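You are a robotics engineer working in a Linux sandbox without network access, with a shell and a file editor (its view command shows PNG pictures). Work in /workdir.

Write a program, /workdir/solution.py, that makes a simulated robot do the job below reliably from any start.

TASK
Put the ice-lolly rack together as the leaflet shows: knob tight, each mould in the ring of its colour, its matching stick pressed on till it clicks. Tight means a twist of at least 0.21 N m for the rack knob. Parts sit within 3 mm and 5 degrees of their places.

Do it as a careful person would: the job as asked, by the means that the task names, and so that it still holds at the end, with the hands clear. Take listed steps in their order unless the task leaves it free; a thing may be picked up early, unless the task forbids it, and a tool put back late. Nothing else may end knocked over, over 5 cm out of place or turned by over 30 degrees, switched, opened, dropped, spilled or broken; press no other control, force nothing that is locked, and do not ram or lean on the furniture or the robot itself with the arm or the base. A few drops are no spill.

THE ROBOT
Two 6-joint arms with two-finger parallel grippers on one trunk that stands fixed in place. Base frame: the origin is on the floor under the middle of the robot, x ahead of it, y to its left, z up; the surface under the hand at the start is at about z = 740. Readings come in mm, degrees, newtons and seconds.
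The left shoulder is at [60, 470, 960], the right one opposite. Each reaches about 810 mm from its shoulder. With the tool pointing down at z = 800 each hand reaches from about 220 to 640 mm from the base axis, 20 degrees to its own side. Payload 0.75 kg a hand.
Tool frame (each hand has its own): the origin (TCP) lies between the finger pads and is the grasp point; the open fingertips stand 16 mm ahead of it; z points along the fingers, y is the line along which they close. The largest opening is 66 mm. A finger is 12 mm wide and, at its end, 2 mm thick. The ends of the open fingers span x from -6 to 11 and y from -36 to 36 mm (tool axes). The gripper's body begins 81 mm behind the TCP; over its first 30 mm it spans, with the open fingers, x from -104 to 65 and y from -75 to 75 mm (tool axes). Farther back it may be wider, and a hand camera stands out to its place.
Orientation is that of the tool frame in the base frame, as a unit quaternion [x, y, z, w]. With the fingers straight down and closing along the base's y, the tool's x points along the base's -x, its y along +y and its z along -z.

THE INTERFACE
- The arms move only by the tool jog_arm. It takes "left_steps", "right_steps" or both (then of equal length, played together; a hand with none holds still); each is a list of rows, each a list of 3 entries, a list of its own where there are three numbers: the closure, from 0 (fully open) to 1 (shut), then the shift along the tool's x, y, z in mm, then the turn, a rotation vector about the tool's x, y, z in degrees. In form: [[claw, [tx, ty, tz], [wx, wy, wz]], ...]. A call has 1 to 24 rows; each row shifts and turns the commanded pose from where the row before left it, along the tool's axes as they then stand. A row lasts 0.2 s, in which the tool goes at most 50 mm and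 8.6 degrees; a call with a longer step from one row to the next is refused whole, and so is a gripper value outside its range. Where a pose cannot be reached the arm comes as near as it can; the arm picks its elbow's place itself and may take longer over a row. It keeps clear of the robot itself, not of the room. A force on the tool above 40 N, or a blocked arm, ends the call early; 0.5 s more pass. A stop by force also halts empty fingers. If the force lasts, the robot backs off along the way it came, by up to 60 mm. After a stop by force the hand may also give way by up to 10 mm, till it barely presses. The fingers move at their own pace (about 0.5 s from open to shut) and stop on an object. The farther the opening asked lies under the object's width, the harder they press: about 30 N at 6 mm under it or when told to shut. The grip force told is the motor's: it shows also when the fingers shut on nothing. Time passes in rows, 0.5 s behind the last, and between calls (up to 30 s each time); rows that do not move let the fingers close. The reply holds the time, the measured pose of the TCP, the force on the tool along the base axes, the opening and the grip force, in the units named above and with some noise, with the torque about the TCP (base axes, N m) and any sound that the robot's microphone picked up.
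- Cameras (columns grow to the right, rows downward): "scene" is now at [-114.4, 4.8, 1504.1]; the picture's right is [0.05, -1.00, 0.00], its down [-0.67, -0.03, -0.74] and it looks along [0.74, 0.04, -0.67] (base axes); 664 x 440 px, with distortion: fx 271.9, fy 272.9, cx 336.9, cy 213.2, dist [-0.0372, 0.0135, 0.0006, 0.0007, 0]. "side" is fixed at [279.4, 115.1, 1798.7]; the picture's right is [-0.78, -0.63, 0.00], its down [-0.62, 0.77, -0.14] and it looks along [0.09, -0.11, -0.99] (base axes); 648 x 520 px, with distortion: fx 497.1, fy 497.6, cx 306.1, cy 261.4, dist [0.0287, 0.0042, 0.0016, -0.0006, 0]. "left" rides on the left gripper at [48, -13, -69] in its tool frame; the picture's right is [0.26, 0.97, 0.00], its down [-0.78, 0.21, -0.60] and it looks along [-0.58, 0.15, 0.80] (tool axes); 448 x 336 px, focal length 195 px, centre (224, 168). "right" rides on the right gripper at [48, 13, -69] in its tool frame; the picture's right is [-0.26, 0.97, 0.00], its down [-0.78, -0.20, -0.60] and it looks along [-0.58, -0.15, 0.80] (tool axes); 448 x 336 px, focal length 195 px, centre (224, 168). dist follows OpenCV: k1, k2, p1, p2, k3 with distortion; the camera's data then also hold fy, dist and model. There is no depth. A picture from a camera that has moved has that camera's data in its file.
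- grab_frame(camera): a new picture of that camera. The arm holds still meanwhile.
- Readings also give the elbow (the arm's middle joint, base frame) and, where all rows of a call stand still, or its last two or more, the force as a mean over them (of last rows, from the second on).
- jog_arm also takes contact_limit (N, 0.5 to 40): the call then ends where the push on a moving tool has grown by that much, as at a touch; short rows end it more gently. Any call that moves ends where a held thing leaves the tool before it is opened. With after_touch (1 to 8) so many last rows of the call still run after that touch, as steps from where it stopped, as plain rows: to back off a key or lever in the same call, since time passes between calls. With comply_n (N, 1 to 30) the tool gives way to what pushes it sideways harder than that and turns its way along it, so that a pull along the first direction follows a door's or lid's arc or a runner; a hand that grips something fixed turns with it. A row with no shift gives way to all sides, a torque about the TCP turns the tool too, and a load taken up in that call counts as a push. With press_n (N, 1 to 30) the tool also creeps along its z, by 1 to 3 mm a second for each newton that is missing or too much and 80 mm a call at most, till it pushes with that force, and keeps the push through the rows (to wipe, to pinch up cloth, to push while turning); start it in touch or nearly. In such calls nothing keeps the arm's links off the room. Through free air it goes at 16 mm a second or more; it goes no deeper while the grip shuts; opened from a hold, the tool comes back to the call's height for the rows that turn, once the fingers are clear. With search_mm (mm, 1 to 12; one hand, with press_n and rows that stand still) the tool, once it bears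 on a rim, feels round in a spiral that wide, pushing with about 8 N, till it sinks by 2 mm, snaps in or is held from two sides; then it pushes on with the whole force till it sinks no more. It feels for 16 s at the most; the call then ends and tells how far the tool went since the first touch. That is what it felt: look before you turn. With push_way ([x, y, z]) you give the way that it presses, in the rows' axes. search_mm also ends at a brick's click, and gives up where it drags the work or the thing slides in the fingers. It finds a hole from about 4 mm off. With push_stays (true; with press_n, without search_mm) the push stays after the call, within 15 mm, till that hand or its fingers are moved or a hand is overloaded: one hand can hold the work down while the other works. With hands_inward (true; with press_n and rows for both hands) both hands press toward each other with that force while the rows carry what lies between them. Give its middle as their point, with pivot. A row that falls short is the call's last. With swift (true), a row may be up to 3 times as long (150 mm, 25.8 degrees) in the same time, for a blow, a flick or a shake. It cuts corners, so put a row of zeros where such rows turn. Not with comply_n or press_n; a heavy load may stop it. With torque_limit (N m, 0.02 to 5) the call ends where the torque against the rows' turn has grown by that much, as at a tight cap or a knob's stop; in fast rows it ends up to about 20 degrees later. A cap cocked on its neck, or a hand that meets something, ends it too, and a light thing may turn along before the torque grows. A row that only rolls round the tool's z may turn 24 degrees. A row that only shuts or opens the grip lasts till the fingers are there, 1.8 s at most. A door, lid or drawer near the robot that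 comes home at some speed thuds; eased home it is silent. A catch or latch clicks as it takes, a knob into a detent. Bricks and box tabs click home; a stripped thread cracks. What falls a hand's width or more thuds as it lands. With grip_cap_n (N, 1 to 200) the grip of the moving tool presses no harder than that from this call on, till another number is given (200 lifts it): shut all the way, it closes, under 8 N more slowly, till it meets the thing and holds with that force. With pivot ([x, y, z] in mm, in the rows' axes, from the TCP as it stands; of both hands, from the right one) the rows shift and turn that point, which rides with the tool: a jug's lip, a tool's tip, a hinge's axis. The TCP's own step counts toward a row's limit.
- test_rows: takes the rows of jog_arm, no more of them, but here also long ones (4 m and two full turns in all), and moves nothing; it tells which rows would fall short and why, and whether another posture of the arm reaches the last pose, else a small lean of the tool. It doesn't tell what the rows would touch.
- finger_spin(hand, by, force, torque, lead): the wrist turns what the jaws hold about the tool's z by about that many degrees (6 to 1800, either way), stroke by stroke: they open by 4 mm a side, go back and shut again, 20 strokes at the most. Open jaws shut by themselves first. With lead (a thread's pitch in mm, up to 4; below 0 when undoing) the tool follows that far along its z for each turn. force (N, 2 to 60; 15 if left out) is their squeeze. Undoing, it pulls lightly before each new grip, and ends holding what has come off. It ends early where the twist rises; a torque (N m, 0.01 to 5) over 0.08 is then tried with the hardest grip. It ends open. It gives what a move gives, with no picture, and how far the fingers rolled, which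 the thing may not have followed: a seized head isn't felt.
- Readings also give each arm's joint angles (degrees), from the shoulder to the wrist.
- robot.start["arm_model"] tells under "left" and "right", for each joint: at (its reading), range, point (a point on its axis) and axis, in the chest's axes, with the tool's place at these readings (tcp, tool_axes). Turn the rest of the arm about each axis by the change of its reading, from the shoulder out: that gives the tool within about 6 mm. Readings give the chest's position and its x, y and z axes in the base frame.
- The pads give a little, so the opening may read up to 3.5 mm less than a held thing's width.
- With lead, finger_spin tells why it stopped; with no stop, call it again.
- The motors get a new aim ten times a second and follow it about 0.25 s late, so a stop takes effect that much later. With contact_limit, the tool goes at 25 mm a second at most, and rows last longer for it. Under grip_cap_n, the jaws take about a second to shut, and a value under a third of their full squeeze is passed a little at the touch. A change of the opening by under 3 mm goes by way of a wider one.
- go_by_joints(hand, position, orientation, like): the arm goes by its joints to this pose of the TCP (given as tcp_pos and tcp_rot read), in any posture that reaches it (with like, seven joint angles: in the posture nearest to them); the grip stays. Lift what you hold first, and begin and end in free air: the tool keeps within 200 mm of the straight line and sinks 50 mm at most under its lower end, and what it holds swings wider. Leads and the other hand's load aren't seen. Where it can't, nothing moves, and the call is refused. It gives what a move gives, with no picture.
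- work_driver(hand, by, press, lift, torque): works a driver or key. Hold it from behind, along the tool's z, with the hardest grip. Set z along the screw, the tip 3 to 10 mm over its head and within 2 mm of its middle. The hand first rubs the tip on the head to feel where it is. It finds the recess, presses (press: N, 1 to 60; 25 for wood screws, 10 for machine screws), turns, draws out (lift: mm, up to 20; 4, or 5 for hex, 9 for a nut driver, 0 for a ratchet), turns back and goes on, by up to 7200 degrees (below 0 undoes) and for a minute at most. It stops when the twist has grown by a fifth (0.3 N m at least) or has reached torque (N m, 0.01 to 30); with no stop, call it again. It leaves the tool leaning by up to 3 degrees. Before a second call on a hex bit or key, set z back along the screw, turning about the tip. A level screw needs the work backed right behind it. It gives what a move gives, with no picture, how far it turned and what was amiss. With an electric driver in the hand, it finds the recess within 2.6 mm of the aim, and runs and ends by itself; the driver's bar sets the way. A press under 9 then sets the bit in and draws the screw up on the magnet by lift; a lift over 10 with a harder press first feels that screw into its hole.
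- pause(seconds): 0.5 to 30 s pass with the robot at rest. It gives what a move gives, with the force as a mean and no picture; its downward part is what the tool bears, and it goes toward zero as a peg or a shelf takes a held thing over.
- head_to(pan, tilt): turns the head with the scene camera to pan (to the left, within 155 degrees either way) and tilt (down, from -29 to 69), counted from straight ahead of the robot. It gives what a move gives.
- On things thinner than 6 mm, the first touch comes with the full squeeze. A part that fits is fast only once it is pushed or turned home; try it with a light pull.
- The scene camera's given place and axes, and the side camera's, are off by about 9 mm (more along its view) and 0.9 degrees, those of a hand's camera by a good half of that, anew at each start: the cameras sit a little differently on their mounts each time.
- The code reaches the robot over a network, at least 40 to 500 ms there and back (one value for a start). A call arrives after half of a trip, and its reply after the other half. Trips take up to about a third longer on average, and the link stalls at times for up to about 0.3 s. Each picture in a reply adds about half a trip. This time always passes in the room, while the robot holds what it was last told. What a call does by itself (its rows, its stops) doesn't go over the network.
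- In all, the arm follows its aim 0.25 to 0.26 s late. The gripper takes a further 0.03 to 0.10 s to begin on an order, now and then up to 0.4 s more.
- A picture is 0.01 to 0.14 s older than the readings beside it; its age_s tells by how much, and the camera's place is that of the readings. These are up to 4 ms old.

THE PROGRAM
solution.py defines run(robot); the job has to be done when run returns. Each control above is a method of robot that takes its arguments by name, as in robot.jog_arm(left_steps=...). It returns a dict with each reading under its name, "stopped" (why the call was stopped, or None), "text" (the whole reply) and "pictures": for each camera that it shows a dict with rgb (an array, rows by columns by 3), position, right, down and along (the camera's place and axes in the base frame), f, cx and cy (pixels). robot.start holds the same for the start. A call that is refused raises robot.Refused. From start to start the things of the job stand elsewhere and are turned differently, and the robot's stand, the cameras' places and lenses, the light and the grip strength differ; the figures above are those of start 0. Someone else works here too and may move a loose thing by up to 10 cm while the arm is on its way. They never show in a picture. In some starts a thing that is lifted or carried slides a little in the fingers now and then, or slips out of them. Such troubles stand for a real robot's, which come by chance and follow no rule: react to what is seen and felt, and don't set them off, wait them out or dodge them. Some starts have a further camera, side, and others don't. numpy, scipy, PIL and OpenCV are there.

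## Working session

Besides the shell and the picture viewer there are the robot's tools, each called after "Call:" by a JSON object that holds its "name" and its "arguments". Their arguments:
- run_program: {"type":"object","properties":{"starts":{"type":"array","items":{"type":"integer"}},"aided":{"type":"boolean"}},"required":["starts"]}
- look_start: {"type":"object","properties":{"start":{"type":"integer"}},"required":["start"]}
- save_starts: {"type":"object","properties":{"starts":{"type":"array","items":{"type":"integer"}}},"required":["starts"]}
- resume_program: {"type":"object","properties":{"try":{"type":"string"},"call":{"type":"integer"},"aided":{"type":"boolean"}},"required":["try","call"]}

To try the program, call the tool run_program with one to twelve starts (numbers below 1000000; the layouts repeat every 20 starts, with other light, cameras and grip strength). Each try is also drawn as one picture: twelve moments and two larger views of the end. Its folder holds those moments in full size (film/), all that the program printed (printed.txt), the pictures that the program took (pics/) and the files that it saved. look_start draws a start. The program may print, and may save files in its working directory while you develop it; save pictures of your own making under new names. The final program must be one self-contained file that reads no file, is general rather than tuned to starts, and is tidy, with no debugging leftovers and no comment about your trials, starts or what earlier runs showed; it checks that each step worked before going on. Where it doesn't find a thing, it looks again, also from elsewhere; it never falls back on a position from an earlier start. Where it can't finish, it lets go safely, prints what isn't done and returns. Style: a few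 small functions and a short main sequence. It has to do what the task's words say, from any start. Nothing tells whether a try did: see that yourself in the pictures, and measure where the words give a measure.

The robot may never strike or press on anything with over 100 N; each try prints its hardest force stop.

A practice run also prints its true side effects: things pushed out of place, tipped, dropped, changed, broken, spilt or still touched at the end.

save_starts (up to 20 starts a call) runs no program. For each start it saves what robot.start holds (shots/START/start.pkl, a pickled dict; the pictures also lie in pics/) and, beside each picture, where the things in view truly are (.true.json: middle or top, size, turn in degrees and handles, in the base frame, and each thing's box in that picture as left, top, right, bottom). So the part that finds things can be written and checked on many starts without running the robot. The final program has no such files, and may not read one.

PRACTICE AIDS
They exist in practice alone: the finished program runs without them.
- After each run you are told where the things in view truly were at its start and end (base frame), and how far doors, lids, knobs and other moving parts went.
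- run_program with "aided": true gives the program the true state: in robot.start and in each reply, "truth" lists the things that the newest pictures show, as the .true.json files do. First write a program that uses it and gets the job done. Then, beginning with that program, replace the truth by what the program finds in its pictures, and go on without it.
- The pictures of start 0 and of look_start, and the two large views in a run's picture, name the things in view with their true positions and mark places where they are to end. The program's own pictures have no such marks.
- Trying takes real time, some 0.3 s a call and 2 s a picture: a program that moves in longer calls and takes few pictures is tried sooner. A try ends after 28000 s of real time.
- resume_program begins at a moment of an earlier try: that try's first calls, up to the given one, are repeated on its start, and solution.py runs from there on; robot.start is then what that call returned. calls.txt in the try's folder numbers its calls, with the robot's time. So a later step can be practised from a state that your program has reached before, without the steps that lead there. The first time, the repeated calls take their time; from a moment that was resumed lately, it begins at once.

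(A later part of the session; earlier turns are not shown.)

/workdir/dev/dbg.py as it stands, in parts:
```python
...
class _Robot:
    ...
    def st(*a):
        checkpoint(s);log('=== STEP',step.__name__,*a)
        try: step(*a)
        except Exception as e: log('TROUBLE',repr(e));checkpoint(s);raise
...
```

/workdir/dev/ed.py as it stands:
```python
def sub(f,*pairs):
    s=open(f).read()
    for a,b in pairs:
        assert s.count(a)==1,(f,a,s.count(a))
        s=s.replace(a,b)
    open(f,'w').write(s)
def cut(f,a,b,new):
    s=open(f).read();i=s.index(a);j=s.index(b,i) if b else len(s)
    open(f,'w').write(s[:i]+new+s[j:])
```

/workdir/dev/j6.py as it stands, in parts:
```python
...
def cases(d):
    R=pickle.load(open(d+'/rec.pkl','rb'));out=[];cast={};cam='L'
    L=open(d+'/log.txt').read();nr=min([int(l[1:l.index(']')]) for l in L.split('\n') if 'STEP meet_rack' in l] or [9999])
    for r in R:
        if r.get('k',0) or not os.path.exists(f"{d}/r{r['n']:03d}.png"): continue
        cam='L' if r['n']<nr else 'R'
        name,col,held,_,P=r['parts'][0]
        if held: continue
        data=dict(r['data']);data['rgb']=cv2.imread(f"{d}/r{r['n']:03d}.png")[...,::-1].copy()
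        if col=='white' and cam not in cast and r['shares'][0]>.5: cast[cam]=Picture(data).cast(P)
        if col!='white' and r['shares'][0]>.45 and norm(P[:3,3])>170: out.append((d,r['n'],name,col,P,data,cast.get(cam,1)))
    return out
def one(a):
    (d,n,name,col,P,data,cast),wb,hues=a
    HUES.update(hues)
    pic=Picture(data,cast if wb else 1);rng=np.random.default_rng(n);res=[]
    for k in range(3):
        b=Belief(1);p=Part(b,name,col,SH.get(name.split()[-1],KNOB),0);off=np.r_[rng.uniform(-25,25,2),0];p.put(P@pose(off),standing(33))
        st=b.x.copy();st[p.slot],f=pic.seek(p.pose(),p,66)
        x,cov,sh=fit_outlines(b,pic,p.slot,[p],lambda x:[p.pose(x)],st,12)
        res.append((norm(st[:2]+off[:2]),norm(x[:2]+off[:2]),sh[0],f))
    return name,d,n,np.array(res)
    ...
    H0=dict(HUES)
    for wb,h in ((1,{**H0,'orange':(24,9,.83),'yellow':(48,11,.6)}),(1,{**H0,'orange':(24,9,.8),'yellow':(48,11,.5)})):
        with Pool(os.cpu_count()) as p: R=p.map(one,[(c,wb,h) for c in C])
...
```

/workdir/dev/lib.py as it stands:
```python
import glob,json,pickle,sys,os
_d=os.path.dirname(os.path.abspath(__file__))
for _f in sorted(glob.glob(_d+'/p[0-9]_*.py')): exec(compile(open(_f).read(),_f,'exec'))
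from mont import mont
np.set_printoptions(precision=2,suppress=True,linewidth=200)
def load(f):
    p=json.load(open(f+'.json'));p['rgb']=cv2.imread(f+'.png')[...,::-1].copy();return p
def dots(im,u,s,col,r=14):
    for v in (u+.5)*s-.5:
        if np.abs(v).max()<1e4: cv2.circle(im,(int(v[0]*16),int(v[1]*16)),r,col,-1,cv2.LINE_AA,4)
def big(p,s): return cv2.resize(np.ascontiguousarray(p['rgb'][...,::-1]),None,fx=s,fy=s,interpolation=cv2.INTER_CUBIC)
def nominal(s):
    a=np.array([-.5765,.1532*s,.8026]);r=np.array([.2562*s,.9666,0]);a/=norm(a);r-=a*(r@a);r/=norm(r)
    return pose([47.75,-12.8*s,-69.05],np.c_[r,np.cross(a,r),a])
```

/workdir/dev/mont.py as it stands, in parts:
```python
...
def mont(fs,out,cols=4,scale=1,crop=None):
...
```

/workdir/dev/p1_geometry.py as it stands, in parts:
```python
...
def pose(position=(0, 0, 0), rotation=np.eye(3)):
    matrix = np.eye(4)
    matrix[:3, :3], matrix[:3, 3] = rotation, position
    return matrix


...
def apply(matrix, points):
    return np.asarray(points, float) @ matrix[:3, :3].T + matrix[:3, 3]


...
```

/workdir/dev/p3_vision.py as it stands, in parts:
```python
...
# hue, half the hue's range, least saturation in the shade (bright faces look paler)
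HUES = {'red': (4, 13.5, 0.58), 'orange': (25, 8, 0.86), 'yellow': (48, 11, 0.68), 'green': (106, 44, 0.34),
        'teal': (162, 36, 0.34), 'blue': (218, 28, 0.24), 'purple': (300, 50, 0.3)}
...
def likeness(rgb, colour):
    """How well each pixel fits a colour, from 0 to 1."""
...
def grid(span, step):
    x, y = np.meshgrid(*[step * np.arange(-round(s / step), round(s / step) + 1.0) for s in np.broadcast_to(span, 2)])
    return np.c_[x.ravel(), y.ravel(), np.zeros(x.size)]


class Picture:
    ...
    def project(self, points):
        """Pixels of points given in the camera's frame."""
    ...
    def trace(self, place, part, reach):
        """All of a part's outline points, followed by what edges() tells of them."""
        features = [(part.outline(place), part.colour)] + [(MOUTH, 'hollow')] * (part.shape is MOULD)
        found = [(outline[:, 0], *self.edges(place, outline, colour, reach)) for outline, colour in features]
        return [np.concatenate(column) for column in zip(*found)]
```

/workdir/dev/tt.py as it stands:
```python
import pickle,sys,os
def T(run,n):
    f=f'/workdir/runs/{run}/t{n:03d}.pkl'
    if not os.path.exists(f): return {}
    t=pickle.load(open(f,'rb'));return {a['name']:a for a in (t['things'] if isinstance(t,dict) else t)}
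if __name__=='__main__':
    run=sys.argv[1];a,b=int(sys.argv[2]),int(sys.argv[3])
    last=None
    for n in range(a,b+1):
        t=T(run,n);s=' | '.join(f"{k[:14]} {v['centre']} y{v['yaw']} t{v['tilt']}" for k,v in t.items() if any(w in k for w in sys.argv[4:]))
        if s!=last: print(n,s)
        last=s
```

```bash
cd /workdir/dev; cat > j7.py <<'E'
from j6 import *
ims=[]
HUES['yellow']=(48,11,.55)
for d in ('../runs/014_start5','../runs/014_start7','../runs/014_start1'):
  for (d,n,name,col,P,data,cast) in cases(d):
    if name=='yellow stick':
        pic=Picture(data,cast);rgb=pic.rgb;hsv=cv2.cvtColor(rgb,cv2.COLOR_RGB2HSV)
        u=pic.project(apply(P,(0,0,-30))).astype(int);c=(slice(max(u[1]-45,0),u[1]+45),slice(u[0]-60,u[0]+60))
        g=lambda a:cv2.cvtColor(np.clip(a,0,255).astype(np.uint8),cv2.COLOR_GRAY2BGR)[c]
        ims+=[np.clip(rgb[c][...,::-1],0,255).astype(np.uint8),g(likeness(rgb,'yellow')*255),g((hsv[...,0]-15)*7),g(hsv[...,1]*255)]
        h=hsv[c];print(n,cast,h[45,::6,0].round(),h[45,::6,1],h[45,::6,2].round(),sep='\n')
mont(ims,'../v/a.png',4,3)
E
python3 j7.py
```

```text
577
[1.07 0.99 0.94]
[34. 34. 35. 37. 43. 44. 40. 44. 48. 48. 47. 46. 53. 46. 47. 36. 35. 35. 35. 35.]
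[0.32 0.32 0.3  0.25 0.12 0.13 0.17 0.42 0.49 0.82 0.98 0.45 0.1  0.17 0.09 0.24 0.27 0.25 0.26 0.23]
[157. 157. 157. 159. 183. 180. 175. 136. 173. 147. 156. 184. 198. 187. 184. 169. 166. 170. 171. 174.]
563
[1.03 1.01 0.97]
[28. 28. 28. 28. 27. 29. 29. 30. 41. 42. 39. 38. 35. 27. 28. 27. 28. 27. 27. 28.]
[0.37 0.39 0.41 0.36 0.23 0.26 0.29 0.34 0.57 0.84 1.   0.41 0.34 0.22 0.41 0.36 0.34 0.36 0.39 0.34]
[209. 206. 201. 205. 231. 223. 219. 210. 229. 178. 164. 245. 241. 226. 204. 212. 216. 211. 208. 214.]
598
[1. 1. 1.]
[31. 30. 30. 29. 30. 28. 31. 36. 43. 44. 41. 38. 39. 34. 30. 29. 28. 28. 28. 29.]
[0.37 0.38 0.36 0.36 0.4  0.39 0.26 0.53 0.65 0.91 0.99 0.53 0.36 0.25 0.22 0.31 0.35 0.32 0.31 0.31]
[182. 179. 177. 175. 166. 162. 191. 121. 182. 152. 144. 198. 215. 196. 202. 187. 184. 189. 192. 192.]
```

View /workdir/v/a.png

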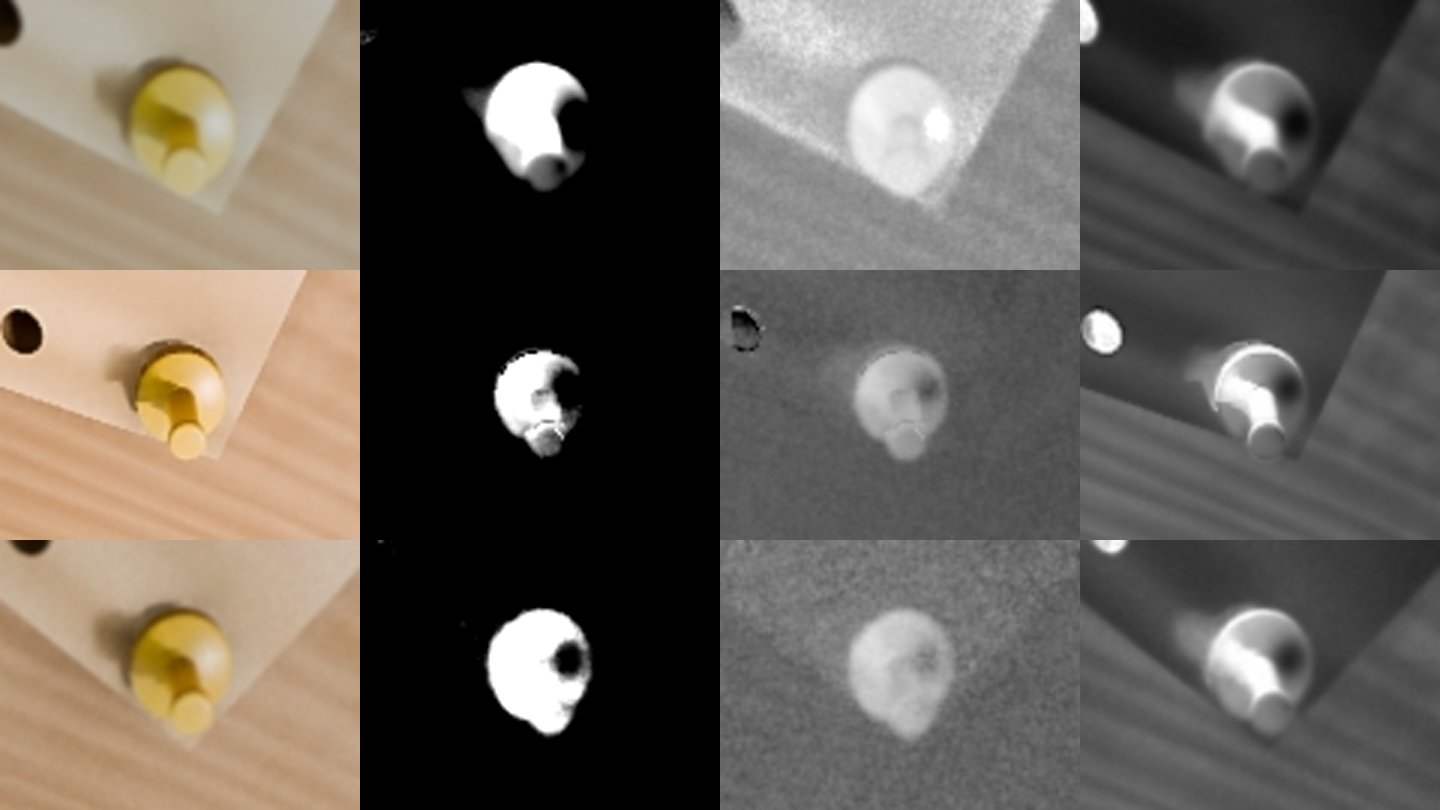

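```bash
cd /workdir/dev; python3 - <<'E'
from ed import *
sub('p3_vision.py',("'orange': (25, 8, 0.86), 'yellow': (48, 11, 0.68)","'orange': (24, 9, 0.83), 'yellow': (48, 11, 0.55)"))
s=open('j6.py').read()
s=s.replace("r['n']<nr","r['n']<=nr")
i=s.index("    for wb,h in");j=s.index("\n",i)
s=s[:i]+"    for wb,h in ((1,H0),(2,H0),(0,H0)):"+s[j:]
s=s.replace("        x,cov,sh=fit_out","""        if wb!=1: st[:3]+=max(sorted(grid(12,3).tolist(),key=norm),key=lambda c:pic.trace(p.pose(st)@pose(c),p,3)[3].mean())
        x,cov,sh=fit_out""")
open('j6.py','w').write(s)
E
time python3 j6.py
```

```text
wb 1
  blue mould    n24 seekmax 18 bad 0 share 0.49/0.65 f 1.35/1.69 |  blue stick    n24 seekmax 3 bad 0 share 0.47/0.54 f 2.13/2.20
  green mould   n24 seekmax 6 bad 0 share 0.66/0.71 f 2.24/2.47 |  green stick   n24 seekmax 3 bad 0 share 0.51/0.58 f 1.99/2.09
  knob          n24 seekmax 3 bad 0 share 0.50/0.67 f 2.35/2.58
  orange mould  n24 seekmax 6 bad 0 share 0.63/0.72 f 2.11/2.36 |  orange stick  n15 seekmax 2 bad 0 share 0.45/0.55 f 1.85/2.03
  purple mould  n24 seekmax 12 bad 0 share 0.52/0.65 f 1.50/1.85 |  purple stick  n21 seekmax 2 bad 0 share 0.48/0.56 f 2.01/2.10
  red mould     n21 seekmax 10 bad 0 share 0.44/0.63 f 1.61/1.92 |  red stick     n18 seekmax 3 bad 0 share 0.48/0.58 f 2.05/2.15
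  yellow mould  n24 seekmax 6 bad 0 share 0.81/0.86 f 2.52/2.66 |  yellow stick  n18 seekmax 5 bad 0 share 0.45/0.51 f 1.71/1.97
[('014_start1', 312, 'blue mould', np.float64(0.0)), ('014_start4', 217, 'purple mould', np.float64(0.0)), ('013_start10', 175, 'purple mould', np.float64(1.0)), ('013_start10', 203, 'blue mould', np.float64(1.0)), ('013_start10', 315, 'red mould', np.float64(1.0)), ('013_start6', 185, 'purple mould', np.float64(1.0))]
wb 2
  blue mould    n24 seekmax 4 bad 0 share 0.48/0.65 f 1.35/1.69 |  blue stick    n24 seekmax 4 bad 0 share 0.47/0.54 f 2.13/2.20
  green mould   n24 seekmax 4 bad 0 share 0.66/0.71 f 2.24/2.47 |  green stick   n24 seekmax 5 bad 0 share 0.51/0.58 f 1.99/2.09
  knob          n24 seekmax 3 bad 0 share 0.50/0.67 f 2.35/2.58
  orange mould  n24 seekmax 3 bad 0 share 0.63/0.72 f 2.11/2.36 |  orange stick  n15 seekmax 4 bad 0 share 0.45/0.55 f 1.85/2.03
  purple mould  n24 seekmax 4 bad 0 share 0.52/0.65 f 1.50/1.85 |  purple stick  n21 seekmax 6 bad 0 share 0.48/0.56 f 2.01/2.10
  red mould     n21 seekmax 4 bad 0 share 0.42/0.62 f 1.61/1.92 |  red stick     n18 seekmax 4 bad 0 share 0.48/0.58 f 2.05/2.15
  yellow mould  n24 seekmax 5 bad 0 share 0.81/0.86 f 2.52/2.66 |  yellow stick  n18 seekmax 5 bad 0 share 0.45/0.50 f 1.71/1.97
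[]
wb 0
  blue mould    n24 seekmax 8 bad 0 share 0.43/0.62 f 1.17/1.61 |  blue stick    n24 seekmax 4 bad 0 share 0.47/0.56 f 2.07/2.17
  green mould   n24 seekmax 4 bad 0 share 0.61/0.70 f 2.03/2.39 |  green stick   n24 seekmax 5 bad 0 share 0.51/0.57 f 1.98/2.12
  knob          n24 seekmax 3 bad 0 share 0.54/0.67 f 2.30/2.54
  orange mould  n24 seekmax 3 bad 0 share 0.64/0.73 f 2.18/2.40 |  orange stick  n15 seekmax 5 bad 0 share 0.44/0.53 f 1.90/2.07
  purple mould  n24 seekmax 4 bad 0 share 0.52/0.65 f 1.42/1.81 |  purple stick  n21 seekmax 6 bad 0 share 0.48/0.57 f 1.99/2.07
  red mould     n21 seekmax 4 bad 0 share 0.45/0.63 f 1.62/1.95 |  red stick     n18 seekmax 4 bad 0 share 0.49/0.57 f 2.07/2.18
  yellow mould  n24 seekmax 6 bad 0 share 0.71/0.84 f 2.29/2.56 |  yellow stick  n18 seekmax 5 bad 0 share 0.45/0.50 f 1.46/1.96
[]
real	3m2.531s
user	5m51.800s
sys	0m0.915s
```

```bash
cd /workdir/runs; for s in 1 2 3 4 5 7; do echo "== $s"; sed -n '/STEP tighten_knob/,/STEP read_rings/p' 014_start$s/log.txt | python3 -c "
import sys,re
out=''
for l in sys.stdin:
    m=re.match(r'\[(\d+)\] twist (\S+) F \[(.*?)\] (\S+)',l)
    if m: out+=f' {m[2]}@{float(m[4]):.0f}'
    elif 'grip 44' in l: out+='\n '+l.split()[0]
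    elif 'torque_limit' in l and 'stopped' in l: out+=' STOP q6='+l.split('q6')[1].split()[0]
    elif 'TRUTH' in l: out+='\n'+l.strip()
print(out)"; done
```

```text
== 1
 0.06@-110
 [170] 0.05@-110
 [180] 0.04@-110
 [190] 0.07@-110
 [200] 0.04@-110
 [210] 0.03@-110
 [220] 0.03@-110
 [230] 0.01@-110
 [240] -0.02@-110
 [250] STOP q6=76.9 0.18@72 0.27@65 0.25@58 0.2@51 0.38@44 0.42@38
[268] TRUTH lolly stand [308.0, -25.0, 774.0] -91.0 0
[268] TRUTH lolly rack plate [308.0, -26.0, 792.0] -90.0 0
[268] TRUTH rack knob [308.0, -25.0, 814.0] 153.0 0
== 2
 0.09@-110
 [134] 0.04@-110
 [144] -0.04@-110
 [154] 0.05@-110
 [164] 0.0@-110
 [174] 0.02@-110
 [184] 0.01@-110
 [194] 0.03@-110
 [204] 0.01@-110
 [214] STOP q6=83.6 0.26@79 0.36@72 0.42@66
[229] TRUTH lolly stand [294.0, -29.0, 774.0] -96.0 0
[229] TRUTH lolly rack plate [294.0, -29.0, 792.0] -95.0 0
[229] TRUTH rack knob [294.0, -29.0, 814.0] 157.0 0
== 3
 0.02@-110
 [123] 0.13@-110
 [133] 0.09@-110
 [143] 0.12@-110
 [153] 0.04@-110
 [163] 0.12@-110
 [173] 0.05@-110
 [183] 0.07@-110
 [193] 0.03@-110
 [203] STOP q6=79.3 0.34@75 0.42@69
[217] TRUTH lolly stand [313.0, -21.0, 774.0] -96.0 0
[217] TRUTH lolly rack plate [313.0, -21.0, 792.0] -96.0 0
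[217] TRUTH rack knob [313.0, -21.0, 814.0] 159.0 0
== 4
 0.07@-110
 [116] 0.08@-110
 [126] 0.11@-110
 [136] 0.09@-110
 [146] 0.03@-109
 [156] 0.12@-109
 [166] 0.07@-110
 [176] 0.11@-110
 [186] 0.1@-110
 [196] STOP q6=36.6 0.3@32 0.46@26 0.58@19
[211] TRUTH lolly stand [301.0, -17.0, 774.0] -95.0 0
[211] TRUTH lolly rack plate [301.0, -18.0, 792.0] -95.0 0
[211] TRUTH rack knob [301.0, -17.0, 814.0] 111.0 0
== 5
 -0.02@-110
 [129] 0.04@-110
 [139] 0.08@-109
 [149] -0.03@-109
 [159] 0.04@-109
 [169] 0.01@-110
 [179] 0.07@-110
 [189] 0.01@-110
 [199] -0.0@-110
 [209] STOP q6=74.8 0.28@70 0.25@64 0.27@57 0.39@50 0.39@43
[226] TRUTH lolly stand [297.0, -30.0, 774.0] -88.0 0
[226] TRUTH lolly rack plate [298.0, -30.0, 792.0] -88.0 0
[226] TRUTH rack knob [297.0, -30.0, 814.0] 156.0 0
== 7
 0.04@-110
 [123] 0.06@-110
 [133] 0.11@-110
 [143] 0.05@-110
 [153] 0.11@-110
 [163] 0.09@-110
 [173] 0.09@-110
 [183] 0.13@-110
 [193] 0.04@-110
 [203] STOP q6=86.6 0.2@82 0.27@75 0.4@68 0.21@60 0.33@54 0.44@48 0.27@40
 [221] STOP q6=138.6 0.23@134 0.31@127 0.34@120 0.26@113 0.37@106 0.45@100
[239] TRUTH lolly stand [322.0, -16.0, 774.0] -91.0 0
[239] TRUTH lolly rack plate [323.0, -17.0, 792.0] -91.0 0
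[239] TRUTH rack knob [322.0, -16.0, 814.0] 160.0 0
```

```bash
cd /workdir/dev; sed -n '/\[203\]/,/STEP read_rings/p' ../runs/014_start7/log.txt | cut -c1-200 | grep -v " fit "; python3 tt.py 014_start7 203 239 stand knob; python3 tt.py 014_start1 256 268 stand knob;  python3 tt.py 014_start4 200 211 stand knob; python3 tt.py 014_start5 215 226 stand knob; python3 tt.py 014_start3 209 217 stand knob
```

```text
[203] l grip 44 44.4 0.0 [309.2 -23.3 828.4]
[204] l move [309.2 -23.3 842.4]  err [ 1.  -1.3  3.6] [-0.3 -0.2  0. ] F [0.0, 0.1, -8.3] w 44.4 t 291.3
[207] l move [309.2 -23.2 838.1]  err [ 0.  -0.6  1. ] [-0.2 -0.2 -0.1] F [1.9, -3.4, 4.6] w 44.4 t 296.3
[208] l move [309.2 -23.2 831.1]  err [-0.2 -0.4  0.7] [-0.2 -0.3 -0. ] F [2.5, -3.1, 5.4] w 44.4 t 297.3
[209] l grip 0 26.4 25.8 [308.9 -23.5 831.3]
[210] l move [308.9 -23.5 831.3] push8 err [ 0.1 -0.2  0. ] [-0.2  0.   0. ] F [-7.3, 14.7, 14.0] w 26.4 t 299.1
[211] ! jog_arm {'torque_limit': 0.12} ['stopped in row 6 (left hand): the torque grew by the amount asked; the commanded pose is now the measured one'] [320.6, -21.1, 833.2] F [-0.6, 2.2, 0.3] T [-0.
[212] l move [308.7 -23.3 831.1] push14 err [-0.1 -0.1 -0.1] [-0.   0.1  0.6] F [-5.3, 12.9, 26.1] w 26.4 t 302.6
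[213] twist 0.2 F [-2.8, 5.7, 27.6] 82.0
[214] twist 0.27 F [-6.4, 12.5, 26.2] 75.0
[215] twist 0.4 F [-0.1, 0.4, 28.3] 68.4
[216] twist 0.21 F [-7.5, 14.2, 22.8] 60.2
[217] twist 0.33 F [-3.6, 6.9, 21.7] 54.1
[218] twist 0.44 F [-4.5, 7.6, 18.7] 47.7
[219] twist 0.27 F [6.2, -15.0, 22.5] 39.8
[220] l move [307.6 -22.1 818.6]  err [ 0.1 -0.  -0. ] [-0.  0. -0.] F [2.8, -7.4, 2.1] w 23.8 t 318.7
[221] l grip 44 43.8 0.1 [307.4 -22.2 818.5]
[222] l move [307.4 -22.2 832.5]  err [-0.3  0.9 -3. ] [0.4 0.2 0.9] F [-0.1, 2.2, -7.4] w 43.8 t 320.9
[225] l move [309.1 -23.1 838.1]  err [ 0.3  0.2 -0. ] [0.2 0.1 1.1] F [13.0, -23.8, -1.9] w 43.8 t 324.4
[226] l move [309.1 -23.1 831.1]  err [-0.5  2.  -7.9] [0.6 0.3 0.9] F [-1.8, 3.7, 3.3] w 43.8 t 325.4
[227] l grip 0 24.6 26.1 [309.2 -20.9 822.7]
[228] l move [309.2 -20.9 822.7] push8 err [-0.1 -0.1 -0.1] [-0.1  0.2  0.1] F [-7.9, 16.2, 17.2] w 24.6 t 327.2
[229] ! jog_arm {'torque_limit': 0.12} ['stopped in row 2 (left hand): the torque grew by the amount asked; the commanded pose is now the measured one'] [321.3, -18.0, 822.1] F [0.7, -0.3, -0.9] T [-0
[230] l move [309.5 -20.1 820.3] push14 err [-0.4 -0.5 -1.7] [-0.1 -0.1  1.3] F [7.8, -13.4, 25.9] w 24.0 t 329.1
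[231] twist 0.23 F [-3.4, 6.7, 21.3] 133.8
[232] twist 0.31 F [3.5, -5.8, 23.4] 127.2
[233] twist 0.34 F [5.5, -10.4, 22.1] 120.2
[234] twist 0.26 F [-3.1, 10.2, 16.9] 112.8
[235] twist 0.37 F [11.0, -19.1, 21.9] 106.2
[236] twist 0.45 F [-1.6, 6.7, 16.0] 99.9
[237] l move [313.3 -18.4 810.3]  err [ 0.1 -0.   0.1] [ 0.  -0.   0.3] F [6.0, -6.8, 0.9] w 21.8 t 343.0
[238] l grip 52.0 51.8 0.0 [312.6 -18.5 810.9]
[239] l move [312.6 -18.5 855.9]  err [-0.3  0.6 -0.8] [0.1 0.1 1.1] F [0.2, 0.1, -8.0] w 51.8 t 345.6
[239] TRUTH lolly stand [322.0, -16.0, 774.0] -91.0 0
[239] TRUTH lolly rack plate [323.0, -17.0, 792.0] -91.0 0
[239] TRUTH rack knob [322.0, -16.0, 814.0] 160.0 0
[239] === STEP read_rings
203 lolly stand [323.0, -16.0, 774.0] y-91.0 t0 | rack knob [323.0, -16.0, 814.0] y-134.0 t0
211 lolly stand [323.0, -16.0, 774.0] y-91.0 t0 | rack knob [323.0, -16.0, 814.0] y173.0 t0
212 lolly stand [323.0, -16.0, 774.0] y-91.0 t0 | rack knob [323.0, -16.0, 814.0] y174.0 t0
213 lolly stand [323.0, -16.0, 774.0] y-91.0 t0 | rack knob [323.0, -16.0, 814.0] y171.0 t0
214 lolly stand [323.0, -16.0, 774.0] y-91.0 t0 | rack knob [323.0, -16.0, 814.0] y167.0 t0
215 lolly stand [323.0, -16.0, 774.0] y-91.0 t0 | rack knob [323.0, -16.0, 814.0] y163.0 t0
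216 lolly stand [323.0, -16.0, 774.0] y-91.0 t0 | rack knob [323.0, -16.0, 814.0] y162.0 t0
218 lolly stand [323.0, -16.0, 774.0] y-91.0 t0 | rack knob [323.0, -16.0, 814.0] y160.0 t0
219 lolly stand [323.0, -16.0, 774.0] y-91.0 t0 | rack knob [323.0, -16.0, 814.0] y159.0 t0
227 lolly stand [322.0, -16.0, 774.0] y-91.0 t0 | rack knob [322.0, -16.0, 814.0] y159.0 t0
229 lolly stand [322.0, -16.0, 774.0] y-91.0 t0 | rack knob [322.0, -16.0, 814.0] y167.0 t0
230 lolly stand [322.0, -16.0, 774.0] y-91.0 t0 | rack knob [322.0, -16.0, 814.0] y168.0 t0
232 lolly stand [322.0, -16.0, 774.0] y-91.0 t0 | rack knob [322.0, -16.0, 814.0] y166.0 t0
233 lolly stand [322.0, -16.0, 774.0] y-91.0 t0 | rack knob [322.0, -16.0, 814.0] y164.0 t0
235 lolly stand [322.0, -16.0, 774.0] y-91.0 t0 | rack knob [322.0, -16.0, 814.0] y162.0 t0
236 lolly stand [322.0, -16.0, 774.0] y-91.0 t0 | rack knob [322.0, -16.0, 814.0] y159.0 t0
238 lolly stand [322.0, -16.0, 774.0] y-91.0 t0 | rack knob [322.0, -16.0, 814.0] y160.0 t0
256 lolly stand [308.0, -25.0, 774.0] y-91.0 t0 | rack knob [308.0, -25.0, 814.0] y-133.0 t0
258 lolly stand [308.0, -25.0, 774.0] y-91.0 t0 | rack knob [308.0, -25.0, 814.0] y167.0 t0
259 lolly stand [308.0, -25.0, 774.0] y-91.0 t0 | rack knob [308.0, -25.0, 814.0] y168.0 t0
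260 lolly stand [308.0, -25.0, 774.0] y-91.0 t0 | rack knob [308.0, -25.0, 814.0] y164.0 t0
261 lolly stand [308.0, -25.0, 774.0] y-91.0 t0 | rack knob [308.0, -25.0, 814.0] y160.0 t0
262 lolly stand [308.0, -25.0, 774.0] y-91.0 t0 | rack knob [308.0, -25.0, 814.0] y158.0 t0
263 lolly stand [308.0, -25.0, 774.0] y-91.0 t0 | rack knob [308.0, -25.0, 814.0] y157.0 t0
264 lolly stand [308.0, -25.0, 774.0] y-91.0 t0 | rack knob [308.0, -25.0, 814.0] y156.0 t0
265 lolly stand [308.0, -25.0, 774.0] y-91.0 t0 | rack knob [308.0, -25.0, 814.0] y153.0 t0
200 lolly stand [301.0, -17.0, 774.0] y-95.0 t0 | rack knob [301.0, -17.0, 814.0] y-133.0 t0
202 lolly stand [301.0, -17.0, 774.0] y-95.0 t0 | rack knob [301.0, -17.0, 814.0] y-132.0 t0
204 lolly stand [301.0, -17.0, 774.0] y-95.0 t0 | rack knob [301.0, -17.0, 814.0] y124.0 t0
205 lolly stand [301.0, -17.0, 774.0] y-95.0 t0 | rack knob [301.0, -17.0, 814.0] y125.0 t0
206 lolly stand [301.0, -17.0, 774.0] y-95.0 t0 | rack knob [301.0, -17.0, 814.0] y120.0 t0
207 lolly stand [301.0, -17.0, 774.0] y-95.0 t0 | rack knob [301.0, -17.0, 814.0] y115.0 t0
208 lolly stand [301.0, -17.0, 774.0] y-95.0 t0 | rack knob [301.0, -17.0, 814.0] y111.0 t0
215 lolly stand [298.0, -30.0, 774.0] y-89.0 t0 | rack knob [298.0, -30.0, 814.0] y-132.0 t0
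217 lolly stand [298.0, -30.0, 774.0] y-89.0 t0 | rack knob [298.0, -30.0, 814.0] y165.0 t0
219 lolly stand [298.0, -30.0, 774.0] y-89.0 t0 | rack knob [298.0, -30.0, 814.0] y162.0 t0
220 lolly stand [298.0, -30.0, 774.0] y-89.0 t0 | rack knob [298.0, -30.0, 814.0] y160.0 t0
222 lolly stand [298.0, -30.0, 774.0] y-89.0 t0 | rack knob [298.0, -30.0, 814.0] y158.0 t0
223 lolly stand [298.0, -30.0, 774.0] y-89.0 t0 | rack knob [298.0, -30.0, 814.0] y155.0 t0
224 lolly stand [297.0, -30.0, 774.0] y-88.0 t0 | rack knob [297.0, -30.0, 814.0] y156.0 t0
209 lolly stand [313.0, -21.0, 774.0] y-97.0 t0 | rack knob [313.0, -21.0, 814.0] y-130.0 t0
211 lolly stand [313.0, -21.0, 774.0] y-97.0 t0 | rack knob [313.0, -21.0, 814.0] y169.0 t0
212 lolly stand [313.0, -21.0, 774.0] y-97.0 t0 | rack knob [313.0, -21.0, 814.0] y170.0 t0
213 lolly stand [313.0, -21.0, 774.0] y-97.0 t0 | rack knob [313.0, -21.0, 814.0] y165.0 t0
214 lolly stand [313.0, -21.0, 774.0] y-97.0 t0 | rack knob [313.0, -21.0, 814.0] y159.0 t0
215 lolly stand [313.0, -21.0, 774.0] y-96.0 t0 | rack knob [313.0, -21.0, 814.0] y159.0 t0
```

View /workdir/runs/014_start3/film.png

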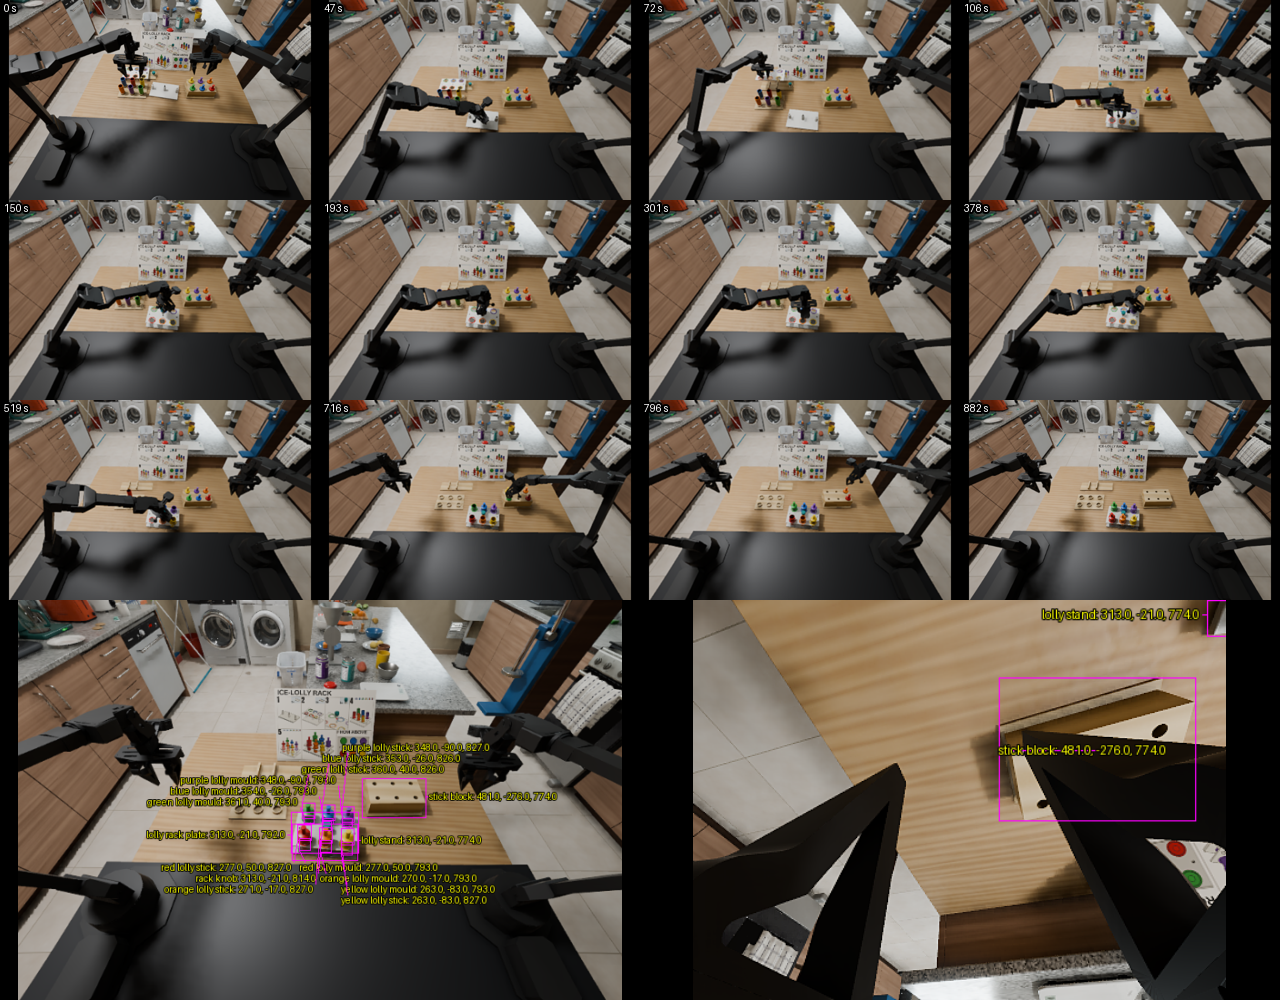

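```bash
cd /workdir/runs; for s in 1 2 3 4 5 7; do grep -h "grip 0 2[56]\|r grip 0" 014_start$s/log.txt | sed -n '2p;$p' | cut -c1-40 | tr '\n' ' '; echo; done; cd ../dev;  python3 tt.py 014_start7 25 203 stand
```

```text
[186] l grip 0 25.0 33.4 [301.7 -22.1 82 [670] r grip 0 11.5 32.9 [ 450.  -349.3  
[140] l grip 0 25.2 23.9 [303.1 -24.9 83 [635] r grip 0 11.6 24.4 [ 459.8 -353.8  
[139] l grip 0 26.3 30.2 [306.1 -22.8 83 [621] r grip 0 11.5 29.5 [ 449.9 -346.4  
[122] l grip 0 25.2 33.2 [303.6 -22.5 83 [657] r grip 0 11.6 33.1 [ 426.8 -321.6  
[135] l grip 0 26.2 33.3 [304.  -24.4 83 [651] r grip 0 11.8 32.9 [ 435.6 -327.3  
[139] l grip 0 25.6 26.0 [309.6 -23.4 83 [655] r grip 0 11.6 26.1 [ 449.3 -339.5  
25 lolly stand [459.0, -12.0, 774.0] y-88.0 t0
26 lolly stand [323.0, -16.0, 774.0] y-91.0 t0
27 lolly stand [322.0, -17.0, 774.0] y-91.0 t0
28 lolly stand [323.0, -17.0, 774.0] y-91.0 t0
118 lolly stand [323.0, -16.0, 774.0] y-90.0 t0
199 lolly stand [323.0, -16.0, 774.0] y-91.0 t0
```

```bash
cd /workdir/runs; for s in 1 2 3 4 5 7; do echo -n "$s: "; grep "=== STEP\|END" 014_start$s/log.txt | python3 -c "
import sys,re
L=[(int(l[1:l.index(']')]),l.split()[3:] ) for l in sys.stdin]
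print(' '.join(f\"{a[1][0][-5:]}:{b[0]-a[0]}\" for a,b in zip(L,L[1:])))"; done; sed -n '32,56p' 014_start1/log.txt | cut -c1-220; cd ../dev; python3 tt.py 014_start1 38 74 plate stand
```

```text
1: epare:14 _near:18 plate:55 plate:29 _knob:50 _knob:102 rings:4 mould:37 mould:28 mould:28 mould:28 mould:38 mould:28 _rack:8 stick:39 stick:34 stick:40 stick:5 stick:5 stick:5 stick:33 stick:32 stick:42
2: epare:14 _near:18 plate:48 _knob:50 _knob:99 rings:4 mould:27 mould:48 mould:38 mould:28 mould:38 mould:38 _rack:8 stick:34 stick:34 stick:33 stick:32 stick:34 stick:39 stick:5 stick:5 stick:10
3: epare:14 _near:18 plate:46 _knob:41 _knob:98 rings:4 mould:27 mould:28 mould:28 mould:28 mould:28 mould:74 _rack:8 stick:34 stick:33 stick:33 stick:35 stick:34 stick:38
4: epare:14 _near:18 plate:30 _knob:50 _knob:99 rings:4 mould:27 mould:28 mould:28 mould:58 mould:38 mould:38 _rack:8 stick:37 stick:34 stick:40 stick:5 stick:4 stick:4 stick:33 stick:39 stick:4 stick:4 stick:4 stick:37
5: epare:14 _near:11 _near:21 plate:38 _knob:41 _knob:101 rings:4 mould:27 mould:28 mould:28 mould:98 mould:28 mould:28 _rack:8 stick:33 stick:33 stick:33 stick:33 stick:34 stick:37
7: epare:14 _near:18 plate:46 _knob:41 _knob:120 rings:4 mould:37 mould:28 mould:28 mould:28 mould:38 mould:38 _rack:8 stick:33 stick:33 stick:32 stick:15 stick:33 stick:40 stick:4 stick:4 stick:4 stick:37
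[32] TRUTH lolly stand [308.0, -28.0, 774.0] -90.0 0
[32] TRUTH lolly rack plate [627.0, 230.0, 770.0] -90.0 0
[32] TRUTH rack knob [627.0, 85.0, 767.0] 180.0 0
[32] === STEP fit_plate
[33] l move [268.6 -14.3 930. ]  err [-0.3  0.5  0.4] [ 0.3 -0.1  0.1] F [-0.6, 0.9, -8.6] w 51.5 t 52.4
[35] fit plate 0.92 d[-23.4  25.5  -0.3] at[621.6 234.  773. ][-0.   0.  -1.2];
[36] l move [580.3 267.9 849. ]  err [-0.4 -0.7 -2.1] [-0.1 -0.  -0.2] F [-9.1, 2.8, 1.6] w 51.5 t 57.9
[37] fit plate 0.93 d[-1.8 -1.1 -0.4] at[621.8 234.3 773. ][-0.  0. -0.];
[38] l move [579.8 267.3 814. ]  err [1.  0.5 0.6] [ 0.1 -0.3 -0. ] F [5.3, -1.8, 4.8] w 51.5 t 59.9
[39] fit plate 0.92 d[-0.3 -0.4 -0.4] at[621.2 234.3 773. ][-0.   0.   0.1];
[40] l move [579.1 267.2 793. ]  err [0.6 0.1 1.4] [ 0.1 -0.2  0.1] F [4.1, -1.4, 4.8] w 51.5 t 61.6
[41] l move [579.1 267.2 779. ]  err [ 0.1  0.  -0.1] [ 0.1 -0.3 -0.1] F [3.9, -2.0, 4.1] w 51.5 t 63.0
[42] l grip 0 30.7 32.9 [578.3 267.2 778.3]
[43] l move [578.3 267.2 798.3]  err [-0.3  0.5 -2.1] [0.1 0.2 0.1] F [2.9, 0.0, -8.5] w 30.7 t 65.8
[44] fit plate* 0.79 d[-0.5 -0.2 -0.2] at[-41.8 -33.1   9.2][  -0.1 -175.1    0. ];
[45] l move [578.  267.9 885. ]  err [ 0.   0.4 -2.5] [ 0.2  0.3 -0.1] F [-1.0, 0.1, -8.7] w 30.7 t 68.3
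[47] l move [261.7   7.4 885.6]  err [ 0.2  0.3 -0.1] [0.2 0.  0. ] F [-6.8, 17.4, -1.8] w 30.7 t 74.6
[48] fit plate* 0.89 d[-0.  0. -0.] at[-41.8 -33.1   9.3][  -0.1 -175.    -0. ]; stand 0.42 d[ 1.5 -0.6  1.2] at[304.1 -25.9 752. ][-0.  -0.  -0.1];
[49] l move [261.8   7.3 835.6]  err [-0.9 -0.   0.7] [ 0.3  0.1 -0.2] F [1.4, -3.2, 4.2] w 30.7 t 76.8
[50] fit plate* 0.90 d[ 0. -0. -0.] at[-41.8 -33.1   9.3][  -0.2 -175.     0. ]; stand 0.39 d[-0.3 -0.1 -0.1] at[304.  -25.9 752. ][-0.  -0.  -0.1];
[51] l move [261.7   7.2 828.6]  err [-1.   0.7 -1. ] [-0.1  0.   0.2] F [0.5, -3.1, 3.3] w 30.7 t 78.2
[52] l move [261.7   7.2 822.6]  err [ 0.  -0.5  0.6] [ 0.2  0.2 -0.4] F [-7.4, 14.9, 1.7] w 30.7 t 79.2
[53] fit plate* 0.89 d[-0.  0. -0.] at[-41.8 -33.1   9.4][  -0.2 -175.     0.1]; stand 0.39 d[-0.3 -0.5  1.5] at[304.1 -26.1 752. ][-0.  -0.  -0.1];
[54] l move [261.7   7.2 816.7]  err [ 0.8 -1.7  1.7] [-0.5  0.2 -0. ] F [0.1, -2.2, 6.7] w 30.7 t 80.4
[55] l move [261.7   7.2 810.7]  err [ 1.5 -3.1  6.1] [-0.9 -0.5  0.1] F [1.1, -3.1, 8.7] w 30.7 t 81.4
38 lolly stand [308.0, -28.0, 774.0] y-90.0 t0 | lolly rack pla [627.0, 230.0, 770.0] y-90.0 t0 | plate rest [627.0, 200.0, 754.0] y-90.0 t0
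42 lolly stand [308.0, -28.0, 774.0] y-90.0 t0 | lolly rack pla [626.0, 230.0, 770.0] y-90.0 t0 | plate rest [627.0, 200.0, 754.0] y-90.0 t0
43 lolly stand [308.0, -28.0, 774.0] y-90.0 t0 | lolly rack pla [626.0, 230.0, 788.0] y-90.0 t0 | plate rest [627.0, 200.0, 754.0] y-90.0 t0
44 lolly stand [308.0, -28.0, 774.0] y-90.0 t0 | lolly rack pla [627.0, 230.0, 788.0] y-90.0 t0 | plate rest [627.0, 200.0, 754.0] y-90.0 t0
45 lolly stand [308.0, -28.0, 774.0] y-90.0 t0 | lolly rack pla [626.0, 230.0, 873.0] y-90.0 t0 | plate rest [627.0, 200.0, 754.0] y-90.0 t0
46 lolly stand [308.0, -28.0, 774.0] y-90.0 t0 | lolly rack pla [309.0, -27.0, 875.0] y-90.0 t1
47 lolly stand [308.0, -28.0, 774.0] y-90.0 t0 | lolly rack pla [309.0, -28.0, 875.0] y-90.0 t1
49 lolly stand [308.0, -28.0, 774.0] y-90.0 t0 | lolly rack pla [309.0, -28.0, 827.0] y-90.0 t1
51 lolly stand [308.0, -28.0, 774.0] y-90.0 t0 | lolly rack pla [309.0, -27.0, 818.0] y-90.0 t0
52 lolly stand [308.0, -28.0, 774.0] y-90.0 t0 | lolly rack pla [309.0, -29.0, 813.0] y-90.0 t0
54 lolly stand [308.0, -28.0, 774.0] y-90.0 t0 | lolly rack pla [310.0, -30.0, 811.0] y-90.0 t1
55 lolly stand [308.0, -28.0, 774.0] y-90.0 t0 | lolly rack pla [311.0, -31.0, 811.0] y-90.0 t2
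57 lolly stand [308.0, -28.0, 774.0] y-90.0 t0 | lolly rack pla [310.0, -28.0, 826.0] y-90.0 t0
59 lolly stand [308.0, -28.0, 774.0] y-90.0 t0 | lolly rack pla [310.0, -29.0, 821.0] y-90.0 t0
60 lolly stand [308.0, -28.0, 774.0] y-90.0 t0 | lolly rack pla [310.0, -28.0, 815.0] y-90.0 t0
62 lolly stand [308.0, -28.0, 774.0] y-90.0 t0 | lolly rack pla [310.0, -29.0, 811.0] y-90.0 t0
63 lolly stand [308.0, -28.0, 774.0] y-90.0 t0 | lolly rack pla [310.0, -29.0, 811.0] y-90.0 t3
65 lolly stand [308.0, -28.0, 774.0] y-90.0 t0 | lolly rack pla [309.0, -30.0, 829.0] y-90.0 t3
67 lolly stand [308.0, -28.0, 774.0] y-90.0 t0 | lolly rack pla [309.0, -28.0, 821.0] y-90.0 t0
68 lolly stand [308.0, -28.0, 774.0] y-90.0 t0 | lolly rack pla [309.0, -29.0, 817.0] y-90.0 t0
70 lolly stand [308.0, -28.0, 774.0] y-90.0 t0 | lolly rack pla [309.0, -29.0, 811.0] y-90.0 t0
71 lolly stand [308.0, -28.0, 774.0] y-90.0 t0 | lolly rack pla [309.0, -29.0, 804.0] y-90.0 t0
72 lolly stand [308.0, -28.0, 774.0] y-90.0 t0 | lolly rack pla [308.0, -28.0, 798.0] y-90.0 t2
73 lolly stand [308.0, -28.0, 774.0] y-90.0 t0 | lolly rack pla [309.0, -29.0, 793.0] y-90.0 t2
```

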